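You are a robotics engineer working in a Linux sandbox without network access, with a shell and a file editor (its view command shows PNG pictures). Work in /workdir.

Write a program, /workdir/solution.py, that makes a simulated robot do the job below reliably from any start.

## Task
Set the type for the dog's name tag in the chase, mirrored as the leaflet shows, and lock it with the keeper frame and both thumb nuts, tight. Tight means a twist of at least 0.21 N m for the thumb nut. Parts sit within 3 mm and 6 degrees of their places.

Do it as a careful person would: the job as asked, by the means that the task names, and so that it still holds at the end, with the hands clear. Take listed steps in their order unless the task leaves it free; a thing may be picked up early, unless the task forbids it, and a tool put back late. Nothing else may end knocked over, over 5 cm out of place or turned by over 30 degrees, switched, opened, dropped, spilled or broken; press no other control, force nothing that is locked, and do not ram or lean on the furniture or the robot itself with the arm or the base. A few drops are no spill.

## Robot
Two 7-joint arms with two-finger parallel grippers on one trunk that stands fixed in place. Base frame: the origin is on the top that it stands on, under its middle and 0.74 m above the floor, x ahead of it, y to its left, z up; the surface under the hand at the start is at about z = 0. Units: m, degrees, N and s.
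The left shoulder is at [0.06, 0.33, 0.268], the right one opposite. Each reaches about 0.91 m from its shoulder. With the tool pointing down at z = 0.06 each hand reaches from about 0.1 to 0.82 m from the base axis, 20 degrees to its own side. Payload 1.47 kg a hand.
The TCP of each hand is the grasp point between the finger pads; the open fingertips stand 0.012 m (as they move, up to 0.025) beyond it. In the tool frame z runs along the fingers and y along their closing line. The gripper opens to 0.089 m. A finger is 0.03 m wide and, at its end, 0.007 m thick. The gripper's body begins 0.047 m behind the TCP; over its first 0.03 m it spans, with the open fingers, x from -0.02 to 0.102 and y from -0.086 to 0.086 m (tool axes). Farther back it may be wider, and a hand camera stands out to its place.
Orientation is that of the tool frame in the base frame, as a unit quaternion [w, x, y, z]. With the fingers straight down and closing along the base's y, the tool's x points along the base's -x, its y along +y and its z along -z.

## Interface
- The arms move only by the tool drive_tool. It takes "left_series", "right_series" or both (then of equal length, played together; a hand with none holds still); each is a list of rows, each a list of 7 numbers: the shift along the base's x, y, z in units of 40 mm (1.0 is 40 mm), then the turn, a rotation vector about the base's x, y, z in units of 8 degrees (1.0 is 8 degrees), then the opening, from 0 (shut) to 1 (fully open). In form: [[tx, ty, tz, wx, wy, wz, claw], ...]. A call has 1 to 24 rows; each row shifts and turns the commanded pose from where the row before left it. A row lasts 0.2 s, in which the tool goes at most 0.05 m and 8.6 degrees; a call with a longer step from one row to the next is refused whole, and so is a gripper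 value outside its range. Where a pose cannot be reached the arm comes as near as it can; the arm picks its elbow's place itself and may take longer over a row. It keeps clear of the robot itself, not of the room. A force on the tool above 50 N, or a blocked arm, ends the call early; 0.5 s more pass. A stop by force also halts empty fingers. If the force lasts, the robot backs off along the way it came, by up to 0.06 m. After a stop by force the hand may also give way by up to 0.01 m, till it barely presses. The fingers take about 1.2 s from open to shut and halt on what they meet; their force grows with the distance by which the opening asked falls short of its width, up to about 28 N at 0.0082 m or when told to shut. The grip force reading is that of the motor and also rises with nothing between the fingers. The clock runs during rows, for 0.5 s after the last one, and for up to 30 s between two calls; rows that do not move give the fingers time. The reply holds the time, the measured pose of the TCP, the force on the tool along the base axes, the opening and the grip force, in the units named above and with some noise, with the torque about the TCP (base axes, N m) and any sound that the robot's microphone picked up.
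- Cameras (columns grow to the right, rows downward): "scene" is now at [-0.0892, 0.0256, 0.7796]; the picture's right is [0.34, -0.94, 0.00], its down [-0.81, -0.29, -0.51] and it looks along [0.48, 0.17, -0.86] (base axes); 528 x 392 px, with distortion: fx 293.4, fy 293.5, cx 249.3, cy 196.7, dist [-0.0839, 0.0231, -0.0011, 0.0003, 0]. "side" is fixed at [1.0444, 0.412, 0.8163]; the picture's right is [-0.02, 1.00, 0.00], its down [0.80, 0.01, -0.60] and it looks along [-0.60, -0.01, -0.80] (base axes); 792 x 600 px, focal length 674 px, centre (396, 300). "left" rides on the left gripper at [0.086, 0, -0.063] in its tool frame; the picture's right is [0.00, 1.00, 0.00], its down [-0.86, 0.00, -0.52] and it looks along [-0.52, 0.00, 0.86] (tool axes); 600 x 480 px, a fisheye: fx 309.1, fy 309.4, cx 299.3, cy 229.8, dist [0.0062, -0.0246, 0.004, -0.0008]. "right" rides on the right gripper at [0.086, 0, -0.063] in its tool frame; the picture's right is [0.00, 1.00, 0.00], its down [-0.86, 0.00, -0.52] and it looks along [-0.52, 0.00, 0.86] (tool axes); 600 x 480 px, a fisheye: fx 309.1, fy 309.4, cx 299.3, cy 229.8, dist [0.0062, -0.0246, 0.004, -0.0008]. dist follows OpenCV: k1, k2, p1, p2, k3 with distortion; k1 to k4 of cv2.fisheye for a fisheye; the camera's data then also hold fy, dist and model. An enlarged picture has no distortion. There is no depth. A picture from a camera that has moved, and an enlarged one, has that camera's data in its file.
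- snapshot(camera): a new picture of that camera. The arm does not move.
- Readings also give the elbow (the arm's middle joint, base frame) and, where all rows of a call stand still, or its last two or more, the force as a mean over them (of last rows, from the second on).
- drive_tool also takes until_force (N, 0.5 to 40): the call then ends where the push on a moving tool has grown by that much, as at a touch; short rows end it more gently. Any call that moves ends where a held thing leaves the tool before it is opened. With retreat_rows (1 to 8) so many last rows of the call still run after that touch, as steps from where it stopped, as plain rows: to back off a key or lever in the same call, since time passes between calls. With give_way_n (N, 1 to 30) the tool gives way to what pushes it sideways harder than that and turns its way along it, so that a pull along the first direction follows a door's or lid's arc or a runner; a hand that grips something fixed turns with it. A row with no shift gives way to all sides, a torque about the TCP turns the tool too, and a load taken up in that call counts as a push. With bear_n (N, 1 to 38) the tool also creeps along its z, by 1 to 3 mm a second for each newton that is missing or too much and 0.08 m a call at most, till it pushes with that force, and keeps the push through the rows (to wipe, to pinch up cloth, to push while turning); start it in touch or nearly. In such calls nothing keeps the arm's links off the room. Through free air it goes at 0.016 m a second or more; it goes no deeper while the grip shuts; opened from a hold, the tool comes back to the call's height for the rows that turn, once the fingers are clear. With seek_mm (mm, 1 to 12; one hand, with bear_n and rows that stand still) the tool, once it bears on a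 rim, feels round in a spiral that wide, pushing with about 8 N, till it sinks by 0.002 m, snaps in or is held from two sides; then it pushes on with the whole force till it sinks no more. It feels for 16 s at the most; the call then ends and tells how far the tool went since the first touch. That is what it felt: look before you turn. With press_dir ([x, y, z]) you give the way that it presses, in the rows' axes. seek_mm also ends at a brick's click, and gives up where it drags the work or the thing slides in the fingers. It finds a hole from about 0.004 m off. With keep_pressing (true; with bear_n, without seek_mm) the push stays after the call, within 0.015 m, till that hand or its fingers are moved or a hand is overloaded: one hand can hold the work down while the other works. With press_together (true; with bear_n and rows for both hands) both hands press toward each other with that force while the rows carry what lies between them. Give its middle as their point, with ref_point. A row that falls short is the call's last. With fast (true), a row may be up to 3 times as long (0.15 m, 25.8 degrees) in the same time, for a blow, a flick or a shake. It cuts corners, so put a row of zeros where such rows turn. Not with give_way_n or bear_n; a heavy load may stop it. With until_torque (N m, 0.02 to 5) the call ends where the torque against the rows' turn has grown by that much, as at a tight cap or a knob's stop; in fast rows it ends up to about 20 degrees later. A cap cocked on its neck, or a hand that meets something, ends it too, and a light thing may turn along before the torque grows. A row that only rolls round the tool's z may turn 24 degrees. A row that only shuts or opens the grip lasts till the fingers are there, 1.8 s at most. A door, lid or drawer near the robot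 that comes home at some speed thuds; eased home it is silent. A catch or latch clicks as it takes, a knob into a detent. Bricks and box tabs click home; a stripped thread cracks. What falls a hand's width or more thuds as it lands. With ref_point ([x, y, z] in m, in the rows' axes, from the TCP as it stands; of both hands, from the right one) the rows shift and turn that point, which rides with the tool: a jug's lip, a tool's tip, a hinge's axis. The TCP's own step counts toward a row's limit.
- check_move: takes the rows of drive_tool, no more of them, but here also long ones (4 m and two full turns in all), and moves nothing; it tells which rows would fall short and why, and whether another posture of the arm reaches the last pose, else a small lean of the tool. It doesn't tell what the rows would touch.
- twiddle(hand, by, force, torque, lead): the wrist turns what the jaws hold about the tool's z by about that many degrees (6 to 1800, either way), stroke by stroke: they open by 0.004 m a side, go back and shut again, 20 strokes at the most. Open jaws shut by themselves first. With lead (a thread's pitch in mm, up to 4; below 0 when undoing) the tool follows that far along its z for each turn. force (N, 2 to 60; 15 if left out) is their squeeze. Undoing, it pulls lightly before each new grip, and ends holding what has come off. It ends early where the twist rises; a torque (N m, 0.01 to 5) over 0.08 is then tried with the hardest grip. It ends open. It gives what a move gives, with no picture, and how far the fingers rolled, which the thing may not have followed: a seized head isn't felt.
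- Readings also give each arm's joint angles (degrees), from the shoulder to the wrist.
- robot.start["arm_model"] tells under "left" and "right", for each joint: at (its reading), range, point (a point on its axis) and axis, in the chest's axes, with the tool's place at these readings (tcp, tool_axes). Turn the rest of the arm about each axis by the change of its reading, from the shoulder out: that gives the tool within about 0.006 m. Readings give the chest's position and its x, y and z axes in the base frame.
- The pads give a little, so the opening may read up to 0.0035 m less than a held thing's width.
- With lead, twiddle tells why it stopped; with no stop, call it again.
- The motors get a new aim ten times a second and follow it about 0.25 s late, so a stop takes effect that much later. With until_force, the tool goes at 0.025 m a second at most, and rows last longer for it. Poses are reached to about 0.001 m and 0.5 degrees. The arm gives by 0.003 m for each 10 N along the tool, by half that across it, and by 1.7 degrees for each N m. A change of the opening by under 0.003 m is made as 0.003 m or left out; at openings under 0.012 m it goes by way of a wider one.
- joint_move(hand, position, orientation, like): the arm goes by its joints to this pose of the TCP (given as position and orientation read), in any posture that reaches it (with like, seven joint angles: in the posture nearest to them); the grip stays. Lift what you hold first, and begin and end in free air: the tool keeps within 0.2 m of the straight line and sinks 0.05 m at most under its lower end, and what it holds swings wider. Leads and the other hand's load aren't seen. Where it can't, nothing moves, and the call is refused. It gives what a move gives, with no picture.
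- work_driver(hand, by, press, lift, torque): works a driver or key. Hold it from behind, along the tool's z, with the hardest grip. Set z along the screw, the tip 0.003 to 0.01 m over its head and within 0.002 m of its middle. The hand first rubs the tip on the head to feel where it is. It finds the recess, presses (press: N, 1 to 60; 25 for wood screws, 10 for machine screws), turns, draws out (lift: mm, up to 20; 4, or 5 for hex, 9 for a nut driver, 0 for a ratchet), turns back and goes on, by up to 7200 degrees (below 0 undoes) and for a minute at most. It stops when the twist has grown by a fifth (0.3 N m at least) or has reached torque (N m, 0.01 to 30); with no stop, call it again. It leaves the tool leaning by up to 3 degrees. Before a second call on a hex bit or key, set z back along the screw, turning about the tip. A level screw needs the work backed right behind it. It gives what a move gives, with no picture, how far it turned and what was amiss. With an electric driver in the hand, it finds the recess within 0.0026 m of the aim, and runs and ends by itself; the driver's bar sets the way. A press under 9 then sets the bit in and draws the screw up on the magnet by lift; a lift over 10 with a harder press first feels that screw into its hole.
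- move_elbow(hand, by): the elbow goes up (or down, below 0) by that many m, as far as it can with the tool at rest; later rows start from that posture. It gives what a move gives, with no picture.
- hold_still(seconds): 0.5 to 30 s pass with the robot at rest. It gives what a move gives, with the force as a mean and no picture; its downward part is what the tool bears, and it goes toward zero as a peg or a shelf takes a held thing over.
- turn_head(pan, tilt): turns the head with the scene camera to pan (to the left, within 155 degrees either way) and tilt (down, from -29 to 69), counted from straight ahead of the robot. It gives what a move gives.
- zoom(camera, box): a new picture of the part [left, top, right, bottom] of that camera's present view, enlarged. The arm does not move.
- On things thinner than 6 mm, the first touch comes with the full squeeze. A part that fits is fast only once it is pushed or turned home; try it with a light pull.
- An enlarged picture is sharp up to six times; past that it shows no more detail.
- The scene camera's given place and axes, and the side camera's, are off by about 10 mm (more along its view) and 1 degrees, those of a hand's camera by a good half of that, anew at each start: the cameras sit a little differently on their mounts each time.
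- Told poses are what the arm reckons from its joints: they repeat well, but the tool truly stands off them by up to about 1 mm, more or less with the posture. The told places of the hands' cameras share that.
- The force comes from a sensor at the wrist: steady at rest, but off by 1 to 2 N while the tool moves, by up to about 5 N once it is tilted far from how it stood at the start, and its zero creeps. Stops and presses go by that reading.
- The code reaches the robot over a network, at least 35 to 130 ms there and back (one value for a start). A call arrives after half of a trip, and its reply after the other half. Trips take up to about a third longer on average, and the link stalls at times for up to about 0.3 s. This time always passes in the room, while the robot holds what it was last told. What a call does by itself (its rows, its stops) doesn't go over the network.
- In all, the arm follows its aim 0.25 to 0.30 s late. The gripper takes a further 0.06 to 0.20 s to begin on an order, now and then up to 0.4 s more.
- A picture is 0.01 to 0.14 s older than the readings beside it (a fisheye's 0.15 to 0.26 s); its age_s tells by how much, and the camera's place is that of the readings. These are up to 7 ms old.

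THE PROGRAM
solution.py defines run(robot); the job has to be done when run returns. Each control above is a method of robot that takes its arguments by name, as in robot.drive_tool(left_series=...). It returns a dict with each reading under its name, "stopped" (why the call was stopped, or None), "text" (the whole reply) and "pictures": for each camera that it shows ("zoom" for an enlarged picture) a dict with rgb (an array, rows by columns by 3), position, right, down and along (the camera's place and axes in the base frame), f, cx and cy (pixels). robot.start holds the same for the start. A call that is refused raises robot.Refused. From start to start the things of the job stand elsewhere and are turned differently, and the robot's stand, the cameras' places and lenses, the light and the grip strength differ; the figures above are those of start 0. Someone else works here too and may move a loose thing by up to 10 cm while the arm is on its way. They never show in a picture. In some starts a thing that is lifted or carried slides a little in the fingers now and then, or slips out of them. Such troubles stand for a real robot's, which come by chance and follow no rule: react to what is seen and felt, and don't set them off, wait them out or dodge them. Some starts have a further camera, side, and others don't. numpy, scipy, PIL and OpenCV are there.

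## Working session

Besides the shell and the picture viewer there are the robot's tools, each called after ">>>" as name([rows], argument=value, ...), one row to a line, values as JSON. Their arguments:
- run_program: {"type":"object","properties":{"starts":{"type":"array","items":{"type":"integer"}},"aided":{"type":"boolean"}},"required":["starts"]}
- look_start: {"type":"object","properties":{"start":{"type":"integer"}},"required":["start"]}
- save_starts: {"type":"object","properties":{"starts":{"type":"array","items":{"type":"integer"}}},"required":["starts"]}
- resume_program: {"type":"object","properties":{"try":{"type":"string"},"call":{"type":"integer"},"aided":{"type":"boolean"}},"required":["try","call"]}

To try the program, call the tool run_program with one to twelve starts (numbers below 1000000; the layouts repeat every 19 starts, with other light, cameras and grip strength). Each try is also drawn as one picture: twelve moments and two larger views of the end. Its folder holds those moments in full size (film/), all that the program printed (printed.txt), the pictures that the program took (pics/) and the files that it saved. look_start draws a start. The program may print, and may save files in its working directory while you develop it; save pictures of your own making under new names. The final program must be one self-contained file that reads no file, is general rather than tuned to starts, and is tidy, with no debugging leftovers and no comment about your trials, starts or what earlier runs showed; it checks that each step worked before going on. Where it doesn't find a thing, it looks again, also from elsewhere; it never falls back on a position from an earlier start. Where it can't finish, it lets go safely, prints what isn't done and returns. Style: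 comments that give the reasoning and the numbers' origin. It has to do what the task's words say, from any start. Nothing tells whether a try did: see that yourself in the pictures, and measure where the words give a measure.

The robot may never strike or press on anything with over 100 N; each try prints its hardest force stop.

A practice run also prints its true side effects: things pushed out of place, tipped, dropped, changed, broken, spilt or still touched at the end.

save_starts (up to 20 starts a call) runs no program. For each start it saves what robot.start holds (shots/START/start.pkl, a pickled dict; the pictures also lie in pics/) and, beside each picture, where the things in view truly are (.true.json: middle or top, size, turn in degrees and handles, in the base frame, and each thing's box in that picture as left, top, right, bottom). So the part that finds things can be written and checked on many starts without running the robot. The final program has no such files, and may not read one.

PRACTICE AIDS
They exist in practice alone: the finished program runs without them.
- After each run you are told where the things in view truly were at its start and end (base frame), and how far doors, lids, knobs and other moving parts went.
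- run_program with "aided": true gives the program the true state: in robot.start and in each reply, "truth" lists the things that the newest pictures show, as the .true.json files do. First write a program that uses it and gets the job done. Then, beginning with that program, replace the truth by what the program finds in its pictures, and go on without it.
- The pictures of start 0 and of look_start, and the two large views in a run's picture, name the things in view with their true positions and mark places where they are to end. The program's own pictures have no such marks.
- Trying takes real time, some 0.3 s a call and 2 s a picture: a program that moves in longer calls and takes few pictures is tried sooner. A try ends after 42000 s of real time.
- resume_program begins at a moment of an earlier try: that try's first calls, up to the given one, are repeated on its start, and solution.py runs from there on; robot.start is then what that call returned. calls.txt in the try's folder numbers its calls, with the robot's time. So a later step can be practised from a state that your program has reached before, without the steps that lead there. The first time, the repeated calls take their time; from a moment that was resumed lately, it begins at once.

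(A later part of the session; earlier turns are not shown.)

```bash
cd /workdir && cat src/c_vision.py
```

```text
# ---------------------------------------------------------------- the parts
# Sizes were measured in enlarged hand-camera pictures and by touch. A loose part's frame
# lies in the middle of its underside. The chase's lies in the middle of its top, with x
# along the slot and the red FRONT stripe toward -y; a set block has the chase's axes.

ROW = ('bone', 'E', 'L', 'P', 'A', 'M', 'paw')  # the leaflet's order, seen from the front
WIDTH = {'bone': 25, 'E': 15.5, 'L': 14, 'P': 17, 'A': 19, 'M': 21, 'paw': 22, 'T': 18}
BLOCK_HEIGHT, BODY_HEIGHT, BODY_DEPTH, FOOT_DEPTH, FOOT_HEIGHT = 35.6, 33.7, 21.7, 25.7, 9.6
CHASE_HEIGHT, HALF_LENGTH, SLOT_LENGTH, SLOT_WIDTH, SLOT_DEPTH = 22.0, 113.25, 135.5, 26.3, 10.0
STUD_X, STUD_HEIGHT, PITCH = 99.75, 22.0, 1.0
KEEPER_WIDTH, KEEPER_HEIGHT, REST_HEIGHT = 50.0, 8.0, 12.0
NUT_WIDTH, NUT_HEIGHT, BOSS_HEIGHT = 28.0, 14.0, 5.0

# The raised, mirrored faces as strokes with round ends: (radius, corner, corner, ...).
GLYPHS = {
    'E': [(1.5, (-4.2, 6.8), (4.2, 6.8), (4.2, -6.8), (-4.2, -6.8)), (1.5, (-3.05, 0), (4.2, 0))],
    'L': [(1.5, (3.7, 6.8), (3.7, -6.8), (-3.7, -6.8))],
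    'P': [(1.5, (4.55, -6.8), (4.55, 6.8), (-0.6, 6.8), (-2.5, 6.3), (-3.85, 4.9), (-4.35, 3.0),
           (-3.85, 1.15), (-2.5, -0.25), (-0.6, -0.75), (4.55, -0.75))],
    'A': [(1.5, (-5.8, -6.8), (0, 6.8), (5.8, -6.8)), (1.5, (-4, -2.8), (4, -2.8))],
    'M': [(1.5, (-6.55, -6.8), (-6.55, 6.8), (0, -3.0), (6.55, 6.8), (6.55, -6.8))],
    'T': [(1.5, (-5.15, 6.8), (5.15, 6.8)), (1.5, (0, 6.8), (0, -6.8))],
    'bone': [(3.1, (-6.85, 0), (6.85, 0))] + [(3.07, (x, y), (x, y)) for x in (-6.85, 6.85) for y in (-2.2, 2.2)],
    'paw': [(r, (s * x, y), (s * x, y)) for s in (-1, 1)
            for r, x, y in ((2.3, 2.64, 6.8), (2.2, 6.5, 2.0), (3.85, 0, -1.55), (3.1, 2.85, -4.65))],
}


def glyph_distance(name, xy):
    """Distance from a glyph's outline, below zero inside it."""
    best = np.full(xy.shape[:-1], np.inf)
    for radius, *corners in GLYPHS[name]:
        for a, b in zip(np.array(corners), np.array(corners[1:])):
            t = np.clip((xy - a) @ (b - a) / ((b - a) @ (b - a) + 1e-9), 0, 1)
            best = np.minimum(best, np.linalg.norm(xy - a - t[..., None] * (b - a), axis=-1) - radius)
    return best


def face_pattern(name, per_mm):
    """Points on the top of a block or nut, and how bright each one is."""
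    half = (9, 9) if name == 'nut' else (WIDTH[name] / 2 - 0.7, BODY_DEPTH / 2 - 0.6)
    xy = np.dstack(np.meshgrid(*[np.arange(-int(h * per_mm), int(h * per_mm) + 1) / per_mm for h in half]))
    inside = np.linalg.norm(xy, axis=2) - 3.3 if name == 'nut' else -glyph_distance(name, xy)
    return xy, np.clip(0.5 + inside / 1.2, 0, 1).astype(np.float32)


def glyph_edges(name):
    xy = face_pattern(name, 10)[0]
    distance = glyph_distance(name, xy)
    contours = cv2.findContours((distance < 0).astype(np.uint8), cv2.RETR_LIST, cv2.CHAIN_APPROX_NONE)[0]
    col, row = np.vstack([c[::8, 0] for c in contours]).T
    normal = np.dstack(np.gradient(distance, 0.1)[::-1])[row, col]
    points = xy[row, col] - normal * distance[row, col, None]
    model = np.c_[points, np.full(len(row), BLOCK_HEIGHT), -normal[:, 1], normal[:, 0], 0 * row]
    return model[np.linalg.norm(normal, axis=1) > 0.97]  # leaves out the inner corners


def wall_edges(name):
    """The lines across a block's walls: the black plate's rim, the foot's top and its bottom."""
    half = WIDTH[name] / 2
    return np.vstack([rectangle(half - 0.72, BODY_DEPTH / 2 - 0.72, BODY_HEIGHT, 16, 16),
                      *[rectangle(half, FOOT_DEPTH / 2, z, 16, 16) for z in (10.1, 0.5)]])


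WALLS = {name: wall_edges(name) for name in GLYPHS}
EDGES = {name: glyph_edges(name) for name in GLYPHS}
EDGES['nut'] = np.vstack([circle(3.3, NUT_HEIGHT, 24), circle(13.2, NUT_HEIGHT, 48)])
# The plates' edges are rounded and show 0.4 to 0.5 mm inside their sizes.
EDGES['keeper'] = np.vstack([rectangle(112.7, 24.55, 7.6, 36, 10), rectangle(68.4, 11.6, 7.6, 20, 8),
                             circle(3.6, 7.6, 8, STUD_X), circle(3.6, 7.6, 8, -STUD_X)])
EDGES['chase'] = np.vstack([rectangle(112.7, 34.6, 0, 40, 14), lines(
    ((-50, -27.95, 0), (50, -27.95, 0), 24), ((-49.7, -29, 0), (-49.7, -34, 0), 8), ((49.7, -29, 0), (49.7, -34, 0), 8))])


def size_of(name):
    if name in GLYPHS:
        return WIDTH[name], FOOT_DEPTH, BLOCK_HEIGHT
    return (NUT_WIDTH, NUT_WIDTH, NUT_HEIGHT) if name == 'nut' else (2 * HALF_LENGTH, KEEPER_WIDTH, KEEPER_HEIGHT)


def corners_of(name, pose, margin=0.0):
    x, y, z = size_of(name)
    return apply(pose, grid([-x / 2 - margin, x / 2 + margin], [-y / 2 - margin, y / 2 + margin], [0, z]))


def place_in_row(name):
    """A block's pose in the chase's frame. The row is packed from the slot's left end,
    which leaves 2 mm of play for the last block."""
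    before = sum(WIDTH[other] for other in ROW[:ROW.index(name)])
    return shift(before + WIDTH[name] / 2 - SLOT_LENGTH / 2, 0, -SLOT_DEPTH)


class Part:
    """A loose thing and where it was last seen."""

    def __init__(self, name, pose, score=1.0):
        self.name, self.pose, self.score = name, pose, score

    @property
    def is_standing(self):
        """Upright on the table, or the keeper on its rest."""
        height, tilt = (REST_HEIGHT, 1.5) if self.name == 'keeper' else (0, 8)
        return self.pose[2, 3] < height + 3 and self.pose[2, 2] > np.cos(np.radians(tilt))


# ---------------------------------------------------------------- finding them

def blobs(mask, plane, per_mm, close=1.0):
    """The patches of a mask made by View.flat: (pose, length, width, area) of each."""
    size = 2 * int(close * per_mm) + 1
    mask = cv2.morphologyEx((mask > 0.5).astype(np.uint8), cv2.MORPH_CLOSE, np.ones((size, size)))
    for contour in cv2.findContours(mask, cv2.RETR_EXTERNAL, cv2.CHAIN_APPROX_SIMPLE)[0]:
        middle, (a, b), angle = cv2.minAreaRect(contour)
        x, y = (np.array(middle) - len(mask) // 2) / per_mm
        yield (plane @ level(x, y, 0, angle if a >= b else angle + 90), max(a, b) / per_mm,
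               min(a, b) / per_mm, cv2.contourArea(contour) / per_mm ** 2)


def peaks(image, floor, radius):
    """Local maxima of a View.flat image, strongest first, in pixels from its middle."""
    image = image.copy()
    while True:
        _, value, _, spot = cv2.minMaxLoc(image)
        if value < floor:
            return
        cv2.circle(image, spot, int(radius), -1.0, -1)
        yield np.array(spot) - len(image) // 2, value


def share_in(view, mask, points):
    return float(view.sample(view.project(points)[None], mask).mean())


PATTERNS = {name: face_pattern(name, 1.5)[1] for name in (*GLYPHS, 'nut')}


def match(image, name):
    """Normalised correlation with a part's top. A chequer of 2 grey levels is laid over
    the picture, so that featureless patches score nothing."""
    chequer = np.indices(image.shape).sum(0) % 2 * 4 - 2
    return cv2.matchTemplate(image + chequer.astype(np.float32), PATTERNS[name], cv2.TM_CCOEFF_NORMED)


def read_glyph(view, plane, half=28):
    """The glyph that best matches near a plane's origin: score, name and its face's pose."""
    wide = view.flat(plane, 1.42 * half, 1.5, view.rgb[..., :2].mean(2))
    middle, keep = len(wide) // 2, int(half * 1.5)
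    best = (-1.0, None, None)
    for angle in range(0, 360, 6):
        turned = cv2.warpAffine(wide, cv2.getRotationMatrix2D((middle, middle), angle, 1), wide.shape)
        turned = turned[middle - keep:middle + keep + 1, middle - keep:middle + keep + 1]
        for name in GLYPHS:
            scores = match(turned, name)
            _, score, _, spot = cv2.minMaxLoc(scores)
            if score > best[0]:
                x, y = (np.array(spot) - np.array(scores.shape[::-1]) // 2) / 1.5
                best = score, name, plane @ turn(z=angle) @ shift(x, y)
    return best


def find_blocks(view, centre, half):
    """Standing blocks. The leather tag bears the same signs, but on brown, not on black,
    and has no brass sides; so brass is looked for first and then read."""
    masks, plane = view.masks, level(*centre, BLOCK_HEIGHT)
    brass = cv2.GaussianBlur(view.flat(plane @ shift(z=-14), half, 1.0, masks['brass']), (0, 0), 8)
    brass[brass < cv2.dilate(brass, np.ones((15, 15)))] = 0
    for spot, _ in peaks(brass, 0.25, 22):
        near = plane @ shift(*spot)
        if share_in(view, masks['brass'], apply(near, circle(42, -10, 24)[:, :3])) > 0.45:
            continue  # the wooden floor
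        score, name, face = read_glyph(view, near)
        xy, bright = face_pattern(name, 1.0)
        colours = view.sample(view.project(apply(face, np.dstack([xy, 0 * bright]))))
        ground, sign = np.median(colours[bright < 0.1], 0), np.median(colours[bright > 0.9], 0)
        if score > 0.78 and (ground[0] + 8) / (ground[1] + 8) < 1.25 * (sign[0] + 8) / (sign[1] + 8):
            yield Part(name, face @ shift(z=-BLOCK_HEIGHT), score)


def find_nuts(view, centre, half):
    """A nut is a grey disc with a dark hole, and table round it. Being polished, it may
    take on the table's green; then its hole has to be quite black."""
    masks, plane = view.masks, level(*centre, NUT_HEIGHT)
    grey = view.rgb.mean(2)
    for spot, score in peaks(match(view.flat(plane, half + 9, 1.5, grey), 'nut'), 0.8, 20):
        top = plane @ shift(*spot / 1.5)
        hole, disc, around = (apply(top, circle(r, z, 24)[:, :3]) for r, z in ((1, 0), (9.5, 0), (23, -7)))
        darkness = share_in(view, grey, hole) / share_in(view, grey, disc)
        colours = ('blue', 'red', 'brass') if darkness < 0.15 else ('blue', 'red', 'brass', 'table')
        if (darkness < 0.6 and sum(share_in(view, masks[colour], disc) for colour in colours) < 0.3
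                and share_in(view, masks['table'], around) > 0.45):
            yield Part('nut', top @ shift(z=-NUT_HEIGHT), score)


def find_keeper(view, centre, half):
    """The keeper is the one long blue thing. An end may be out of sight, so its edges
    decide where it lies along its length, and whether on its rest or on the table."""
    plane = level(*centre, REST_HEIGHT + KEEPER_HEIGHT)
    for pose, length, width, _ in blobs(view.flat(plane, half, 1.0, view.masks['blue']), plane, 1.0, 4):
        if 150 < length < 260 and 40 < width < 75:
            slack = max(HALF_LENGTH - length / 2, 0) + 16
            eye = apply(inverse(pose), view.pose[:3, 3])
            changes = [shift(x, y, -KEEPER_HEIGHT) @ shift(*(-eye * drop / eye[2]))
                       for x, y, drop in grid(np.arange(-slack, slack, 1.5), [-4, -2, 0, 2, 4], [0, REST_HEIGHT])]
            yield Part('keeper', likeliest(view, pose, EDGES['keeper'], changes, 0.8), 1.0 if length > 205 else 0.9)


def scan(view, centre, half):
    """All loose parts that a picture shows within a square on the table."""
    return [*find_blocks(view, centre, half), *find_nuts(view, centre, half)]


def find_chase(view, centre, half):
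    """The chase's pose from its red stripe; the grey body lies behind the stripe."""
    masks, plane = view.masks, level(*centre, CHASE_HEIGHT)
    body, beyond = grid(range(-100, 101, 20), [-20, 0, 25], [0]), grid(range(-100, 101, 20), [-55, 65], [0])
    best, found = 1.2, None
    for stripe, length, width, _ in blobs(view.flat(plane, half, 1.0, masks['red']), plane, 1.0):
        if 80 < length < 120 and width < 22:
            for flip in (0, 180):
                pose = stripe @ turn(z=flip) @ shift(y=31.5)
                score = (1 - share_in(view, masks['table'] + masks['brass'], apply(pose, body))
                         + share_in(view, masks['table'], apply(pose, beyond)))
                if score > best:
                    best, found = score, pose
    return found


def find_leaflet(views, guess, reach, spin):
    """The easel's pose, within reach and spin of a guess: the middle of the sheet's lower
    edge, with y pointing behind it. The sheet (420 wide, rising 265 over 134) is laid
    where it has most paper just inside its outline and table just outside."""
    contrasts = []
    for view in views:
        table, grey = view.masks['table'], view.rgb.mean(2)
        paper = np.clip(grey / np.median(grey[table > 0]) - 0.5, 0, 1) * (1 - table)
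        contrasts.append(cv2.GaussianBlur(paper - table, (0, 0), 1.0))
    slope = np.array([[1, 0, 0], [0, 134 / 297, 265 / 297], [0, 0, 0]])

    def best(pose, reach, step, spin, spin_step):
        inner = np.vstack([grid(range(-200, 201, 25), [step], [0]),
                           grid([step - 210, 210 - step], range(20, 291, 30), [0])]) @ slope
        outer = np.vstack([grid(range(-200, 201, 25), [-step], [0]),
                           grid([-step - 210, 210 + step], range(10, 131, 30), [0]) @ slope])
        ticks = np.arange(-reach, reach + 1, step)
        spots, options = grid(ticks, ticks, [0])[:, None] + pose[:3, 3], []
        for yaw in yaw_of(pose) + np.arange(-spin, spin + 0.1, spin_step):
            value = sum(sign * view.sample(view.project(apply(turn(z=yaw), points) + spots), contrast).mean(1)
                        for view, contrast in zip(views, contrasts) for sign, points in ((1, inner), (-1, outer)))
            options.append((value.max(), *spots[value.argmax(), 0, :2], yaw))
        value, x, y, yaw = max(options)
        return value, level(x, y, 0, yaw)

    value, pose = best(guess, reach, 10, spin, 3)
    return best(pose, 12, 4, 3, 1)[1] if value > 0.8 else None


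def visible_edges(name, pose, view):
    """The edges of a part that one view shows well. A glyph's walls are almost as bright
    as its face, so edges whose wall is turned to the camera are left out; so are edges
    seen at a grazing angle, where a small error of height makes a large one of place."""
    eye = apply(inverse(pose), view.pose[:3, 3])

    def facing(model, least, most):
        sight = eye - model[:, :3]
        slope = (sight[:, 0] * model[:, 4] - sight[:, 1] * model[:, 3]) / np.maximum(sight[:, 2], 1)
        return model[(slope > least) & (slope < most)]

    if name == 'stud':  # its flat end, 4 mm across, and its two flanks
        flanks = [3 * side * np.array([-eye[1], eye[0]]) / np.hypot(*eye[:2]) for side in (-1, 1)]
        model = np.vstack([circle(2, STUD_HEIGHT, 20), lines(*[((*f, 10), (*f, 19), 14) for f in flanks])])
    elif name in GLYPHS:
        model = np.vstack([facing(EDGES[name], -2.5, 0.12), facing(WALLS[name], 0.3, np.inf)])
    else:
        model = facing(EDGES[name], -1.6, 1.6)
    points = apply(pose, model[:, :3])
    return model[view.shows(view.project(points), 8) & view.sees(points)]


def refine(name, pose, views, spread, reaches):
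    """Fit a part to those of its edges that the pictures show."""
    sightings = [(view, visible_edges(name, pose, view)) for view in views]
    sightings = [(view, model) for view, model in sightings if len(model) >= 10]
    return fit_edges(sightings, pose, spread, reaches) if sightings else (pose, 0.0)


def pinpoint(name, pose, view, reach):
    """Fit an upright part of known height that lies within reach of a pose."""
    ticks = np.arange(-reach, reach + 0.1, 0.5)
    pose = likeliest(view, pose, visible_edges(name, pose, view), [shift(*d) for d in grid(ticks, ticks, [0])], 0.3)
    return refine(name, pose, [view], [1, 1, 0, 0, 0, 3 * (name not in ('nut', 'stud'))], [0.9, 0.5])


def track(name, pose, view):
    """Fit a gripped part anew. One picture can hardly tell a shift along its line of sight,
    so the fit allows only what the pads do: the part slides down, and the long keeper tips."""
    drops = [shift(z=-drop) for drop in np.arange(-1.2, 12, 0.4)]
    pose = likeliest(view, pose, visible_edges(name, pose, view), drops, 0.3)
    return refine(name, pose, [view], [0, 0.3, 2, 0, 0.7 * (name == 'keeper'), name != 'nut'], [1.2, 0.8, 0.5])
```

```bash
cd /workdir && cat src/d_plan.py
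```

```text
# ---------------------------------------------------------------- keeping clear

FINGER_HALF = 15.6
RISE = 62.0        # a load lifted this far passes 14 mm over the set type, the tallest part
TRAVEL_FLOOR = 54.0


class Solid:
    """The convex hull of some points."""

    def __init__(self, points):
        self.planes = np.unique(ConvexHull(points).equations.round(5), axis=0)

    def grown(self, margin):
        solid = copy(self)
        solid.planes = self.planes - [0, 0, 0, margin]
        return solid

    def distance(self, points):
        return (points @ self.planes[:, :3].T + self.planes[:, 3]).max(1)

    def entry(self, eye, rays, margin=0.0):
        """After how many of its lengths each ray from the eye enters; infinite if never."""
        normals = self.planes[:, :3].T
        slope = rays @ normals + 1e-9
        cut = (margin - eye @ normals - self.planes[:, 3]) / slope
        enters, leaves = np.where(slope < 0, cut, 0).max(-1), np.where(slope > 0, cut, np.inf).min(-1)
        return np.where(enters < leaves, enters, np.inf)

    def hides(self, eye, points):
        return self.entry(eye, points - eye, 1.0) < 1


def box(pose, half_x, half_y, low, high):
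    return Solid(apply(pose, grid([-half_x, half_x], [-half_y, half_y], [low, high])))


def post(x, y, radius, low, high, lean=0.0):
    rings = [circle(radius * 1.02, z, 16, dx)[:, :3] for z, dx in ((low, 0), (high, lean))]
    return Solid(np.vstack(rings) + [x, y, 0])


def easel(leaflet, margin):
    half = 210 + margin
    outline = (-margin, 0), (134 - margin, 265 + margin), (193 + margin, 265 + margin), (193 + margin, 0)
    return Solid(apply(leaflet, [(x, y, z) for x in (-half, half) for y, z in outline]))


def part_solid(part):
    if part.name == 'nut':
        return Solid(apply(part.pose, np.vstack([circle(14.3, z, 16)[:, :3] for z in (0, NUT_HEIGHT)])))
    return Solid(corners_of(part.name, part.pose))


# The head's mast as the hand cameras show it: foot, neck, plate, flange and leaning pole.
MAST = [post(0, 0, 48, 0, 45), post(0, 0, 36, 0, 100), box(shift(), 70, 26, 88, 118),
        post(-82, 0, 31, 88, 126), post(0, 0, 16, 118, 720, lean=-160)]


def balls(points, radius):
    return np.c_[points, np.full(len(points), radius)]


# Gripper body, camera with its bracket, and the wrist behind them, in the tool frame.
HAND_BALLS = np.vstack([
    balls(grid([0], [-24, 0, 24], [-80, -110]), 38), balls(grid([0], [0], [-140, -170, -200, -230, -260]), 46),
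    balls(grid([88], [0], [-65]), 25), balls(grid([72], [0], [-88]), 12), balls(grid([55], [0], [-108]), 12)])


def finger_balls(opening):
    """Both fingers with their links, in the tool frame."""
    y, tip = opening / 2, tip_reach(opening)
    one = np.vstack([
        balls(grid(np.linspace(-12.1, 12.1, 5), [y + 3.5], tip - np.array([3.5, 10, 20, 32])), 3.5),
        balls(grid([-5, 5], [y + 8], tip - np.array([12, 22, 32])), 4.5),
        balls(grid([-6, 6], [y + 14], [tip - 48]), 11), balls(grid([0], [y / 2 + 48], [tip - 72]), 17)])
    return np.vstack([one, one * [1, -1, 1, 1]])


def finger_solids(tool, opening):
    ways = np.vstack([np.eye(3), -np.eye(3)])[:, None]
    return [Solid(apply(tool, (one[:, :3] + one[:, 3:] * ways).reshape(-1, 3)))
            for one in np.split(finger_balls(opening), 2)]


def load_balls(name, pose):
    """Points along a part's edges."""
    x, y, z = size_of(name)
    return balls(apply(pose, grid(np.linspace(-x / 2, x / 2, int(x / 15) + 2), [-y / 2, 0, y / 2], [0, z])), 0)


def carried(pose, spheres):
    return np.c_[apply(pose, spheres[:, :3]), spheres[:, 3]]


def arm_balls(points, axes):
    """Upper arm and forearm for the joint places that Kinematics.forward gives. The upper
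    arm's housing stands 120 mm off toward the robot's middle, the elbow's 130 mm away."""
    shoulder, elbow, wrist = points[0], points[3], points[4]
    inward = -np.sign(shoulder[1]) * axes[1]
    bend = wrist + axes[4] * ((elbow - wrist) @ axes[4])
    return balls(np.vstack([
        np.linspace(shoulder, elbow, 6), np.linspace(bend, wrist, 7), wrist + np.outer([-50, 50], inward),
        np.linspace(shoulder, (shoulder + points[2]) / 2, 4) + 68 * inward,
        np.linspace(elbow, 0.7 * bend + 0.3 * wrist, 3) - 78 * inward]), 53)


def gap_to(solids, spheres):
    return min([(s.distance(spheres[:, :3]) - spheres[:, 3]).min() for s in solids], default=np.inf)


def gap_between(a, b):
    return (np.linalg.norm(a[:, None, :3] - b[None, :, :3], axis=2) - a[:, 3:] - b[:, 3]).min()


def approach(tool, rise=RISE):
    """The way to a pose: from a hover along the tool's axis, and the last 10 mm as straight
    down as the fingers' plane allows. A tool that leans far comes down so all the way."""
    up = [0, 0, 1] - tool[2, 1] * tool[:3, 1]
    above = shift(*10 * up / up[2]) @ tool
    way = tool[:3, 2] if tool[2, 2] < -0.7 else up
    return shift(*(rise - 10) * way / way[2]) @ above, above, tool


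class Room:
    """The tall things that the arms have to keep clear of, and the ways round them."""

    def __init__(self, hands):
        self.furniture, self.parked, self.other_arm = [], {}, {}
        self.bases = []
        for hand in hands:
            x, y, _ = hand.kinematics.shoulder  # over its flange and column, with plugs at the back
            self.bases += [post(x, y, 64, 0, 14), post(x, y, 49, 0, 300), box(shift(x - 75, y), 40, 28, 12, 55)]
            # Parked high and close in, an arm hides little from the head's camera.
            self.parked[hand] = hand.kinematics.solve(level(x, y, 0, -20 * np.sign(y)) @ shift(270, 0, 600) @ DOWN)
        for hand, other in zip(hands, hands[::-1]):
            tool, points, axes = other.kinematics.forward(self.parked[other])
            self.other_arm[hand] = np.vstack([arm_balls(points, axes), carried(tool, HAND_BALLS),
                                              carried(tool, finger_balls(FULL_OPENING))])

    def furnish(self, chase, leaflet, margin):
        """The easel, with a margin for how well it is known, and the walls: the chase is
        screwed down 555 mm from the one behind it and 815 mm from the one on its left."""
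        self.furniture = [easel(leaflet, margin), box(chase @ shift(y=545 + 500), 2000, 500, -800, 2000),
                          box(chase @ shift(x=-805 - 500), 500, 2000, -800, 2000)]

    def tall(self):
        """The tall things, with the gap that fingers must leave to them."""
        return [solid.grown(5.5) for solid in MAST + self.bases + self.furniture]

    def gap(self, hand, joints, extra, floor=-np.inf):
        """The least gap of an arm in a posture to anything tall; extra holds the balls of
        the fingers and the load, which like the hand must stay above floor."""
        tool, points, axes = hand.kinematics.forward(joints)
        grip, arm = carried(tool, np.vstack([HAND_BALLS, extra])), arm_balls(points, axes)
        whole = np.vstack([grip, arm])
        return min(gap_to(self.bases, grip), gap_between(grip, arm[:6]), gap_to(MAST + self.furniture, whole),
                   gap_between(whole, self.other_arm[hand]), (grip[:, 2] - grip[:, 3]).min() - floor)

    def access(self, hand, tool, fingers, load, solids, rise=RISE):
        """What it costs to take the fingers and their load to a pose and back among some
        low solids; infinite if it can't be done. Tight gaps and a stretched arm cost."""
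        hover, above, _ = approach(tool, rise)
        grip = np.vstack([HAND_BALLS, fingers])
        way = [tool, *np.linspace(above, hover, 6)]
        low = gap_to(solids, np.vstack([carried(pose, grip) for pose in way]))
        if apart(hover, tool) > 10:  # a leaning hand takes its load sideways, past all but what it lay on
            others = [solid for solid in solids if gap_to([solid], carried(tool, load)) > 2]
            low = min(low, gap_to(others, np.vstack([carried(pose, load) for pose in way[1:]])))
        on_table = carried(tool, HAND_BALLS)
        if low < 1.2 or (on_table[:, 2] - on_table[:, 3]).min() < 8:
            return np.inf
        ends = [hand.kinematics.solve(pose) for pose in (tool, hover)]
        if ends[0] is None or ends[1] is None or abs(ends[0][6] - ends[1][6]) > 90:
            return np.inf
        tall = min(self.gap(hand, ends[1], load), *(self.gap(hand, q, fingers) for q in np.linspace(*ends, 4)))
        if tall < 6:
            return np.inf
        return (3 * max(8 - low, 0) + 1.5 * max(25 - tall, 0) + max(55 - ends[0][3], 0)
                + max(abs(ends[0][6]) - 155, 0))

    def route(self, hand, goal, extra):
        """Postures that lead to goal by straight joint moves, or None."""
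        start = hand.joints

        def gap(joints):
            return self.gap(hand, joints, extra, TRAVEL_FLOOR)

        def free(a, b):
            # Keep 12 mm, or what the ends themselves have.
            need = min(12, gap(a) - 1.5, gap(b) - 1.5)
            count = int(np.abs((b - a) * [2, 2, 2, 2, 1, 1, 0.5]).max() / 5) + 3
            return all(gap(q) >= need for q in np.linspace(a, b, count)[1:-1])

        def length(*path):
            return np.abs(np.diff(path, axis=0) * [1, 1, 1, 1, 0.5, 0.5, 0.3]).sum()

        if free(start, goal):
            return [goal]
        vias = []
        x, y, _ = hand.kinematics.shoulder
        for radius, z in product((200, 270, 350, 450, 560), (130, 220, 330, 450)):
            upright = hand.kinematics.solve(level(x + radius, y, z) @ DOWN)
            if upright is not None:
                for first, last in product((start[0], (start[0] + goal[0]) / 2, goal[0], self.parked[hand][0]),
                                           (start[6], (start[6] + goal[6]) / 2, goal[6])):
                    vias.append(np.r_[first, upright[1:6], last])
        vias = sorted((q for q in vias if gap(q) > 15), key=lambda q: length(start, q, goal))
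        near_start, near_goal = [], []
        for via in vias:
            leaves, arrives = free(start, via), free(via, goal)
            if leaves and arrives:
                return [via, goal]
            near_start += [via] * leaves
            near_goal += [via] * arrives
        for a, b in sorted(product(near_start, near_goal), key=lambda ab: length(start, *ab, goal))[:80]:
            if free(a, b):
                return [a, b, goal]
        return None


def hops(kinematics, start, goal):
    """Split a joint move so that each piece stays well within what joint_move allows
    (200 mm off the straight line, 50 mm under its lower end)."""
    path = np.array([kinematics.forward(q)[0][:3, 3] for q in np.linspace(start, goal, 9)])
    off_line = np.linalg.norm(path - np.linspace(path[0], path[-1], 9), axis=1).max()
    if off_line < 130 and path[:, 2].min() > min(path[0, 2], path[-1, 2]) - 30 and abs(goal - start)[4] < 70:
        return [goal]
    middle = (start + goal) / 2
    return hops(kinematics, start, middle) + hops(kinematics, middle, goal)


# ---------------------------------------------------------------- grasps

SPARE = 11  # fingers opened this much wider than a part pass a block's foot by 3 mm


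class Grasp:
    """A way to hold a part: the tool's pose in the part's frame, the width between the
    pads, and the pose in which it can leave the part on the table, at the origin."""

    def __init__(self, name, tool, width, cost, spare=SPARE, rest=np.eye(4)):
        self.name, self.tool, self.width, self.cost, self.rest = name, tool, width, cost, rest
        self.opening = width + spare
        self.fingers = np.vstack([finger_balls(width), finger_balls(self.opening)])
        self.load = load_balls(name, inverse(tool))


def standing_grasp(name, heading, lean=0.0, offset=0.0):
    """heading: where the camera is, in the part's frame. lean: about the closing line,
    above 0 with the camera up. offset: of the fingers along the heading."""
    if name in GLYPHS:
        # The fingertips stay 4 mm over the foot, and so over the chase.
        width, low = (BODY_DEPTH if heading % 180 == 0 else WIDTH[name] - 0.4), FOOT_HEIGHT + 4
    else:
        width, low = (NUT_WIDTH, 3.0) if name == 'nut' else (KEEPER_WIDTH, 2.0)
    tool = (turn(z=heading) @ shift(offset) @ DOWN @ turn(y=lean)
            @ shift(np.clip(lean / 4, -8, 8), 0, 6 - tip_reach(width)))
    lowest = (carried(tool, finger_balls(width))[:, 2] - 3.5).min()
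    return Grasp(name, shift(z=low - lowest) @ tool, width, abs(lean) * 0.5 + abs(offset) * 0.3)


def symmetries(name):
    """The turns that leave a part looking the same."""
    return {'nut': range(0, 360, 20), 'keeper': (0, 180), 'bone': (0, 180)}.get(name, (0,))


def fetching_grasps(name):
    """Every grasp that will do for moving a part to a handier spot."""
    leans = 0, 15, -15, 25, -25, 35, -33, 45
    if name in GLYPHS:
        return [standing_grasp(name, *key) for key in product((0, 90, 180, 270), leans, (0, -7, 7))]
    if name == 'nut':
        return [standing_grasp(name, 0, *key) for key in product(leans, (0, -7, 7))]
    return [standing_grasp(name, 0, *key) for key in product((0, 15, -15, 25, 35), (0, -25, -50, -75, 25, 50, 75))]


def setting_grasps(name):
    """Upright grasps with which a part can go into its place. The fingers are wider than
    a block and sink into its sides, so they must not overhang the block set before it:
    they end 1.5 mm short of that face and overhang the free side instead."""
    if name in ROW[1:]:
        offset = FINGER_HALF + 1.5 - WIDTH[name] / 2
        return [standing_grasp(name, 0, 0, offset), standing_grasp(name, 180, 0, -offset)]
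    return [standing_grasp(name, 0)]
```

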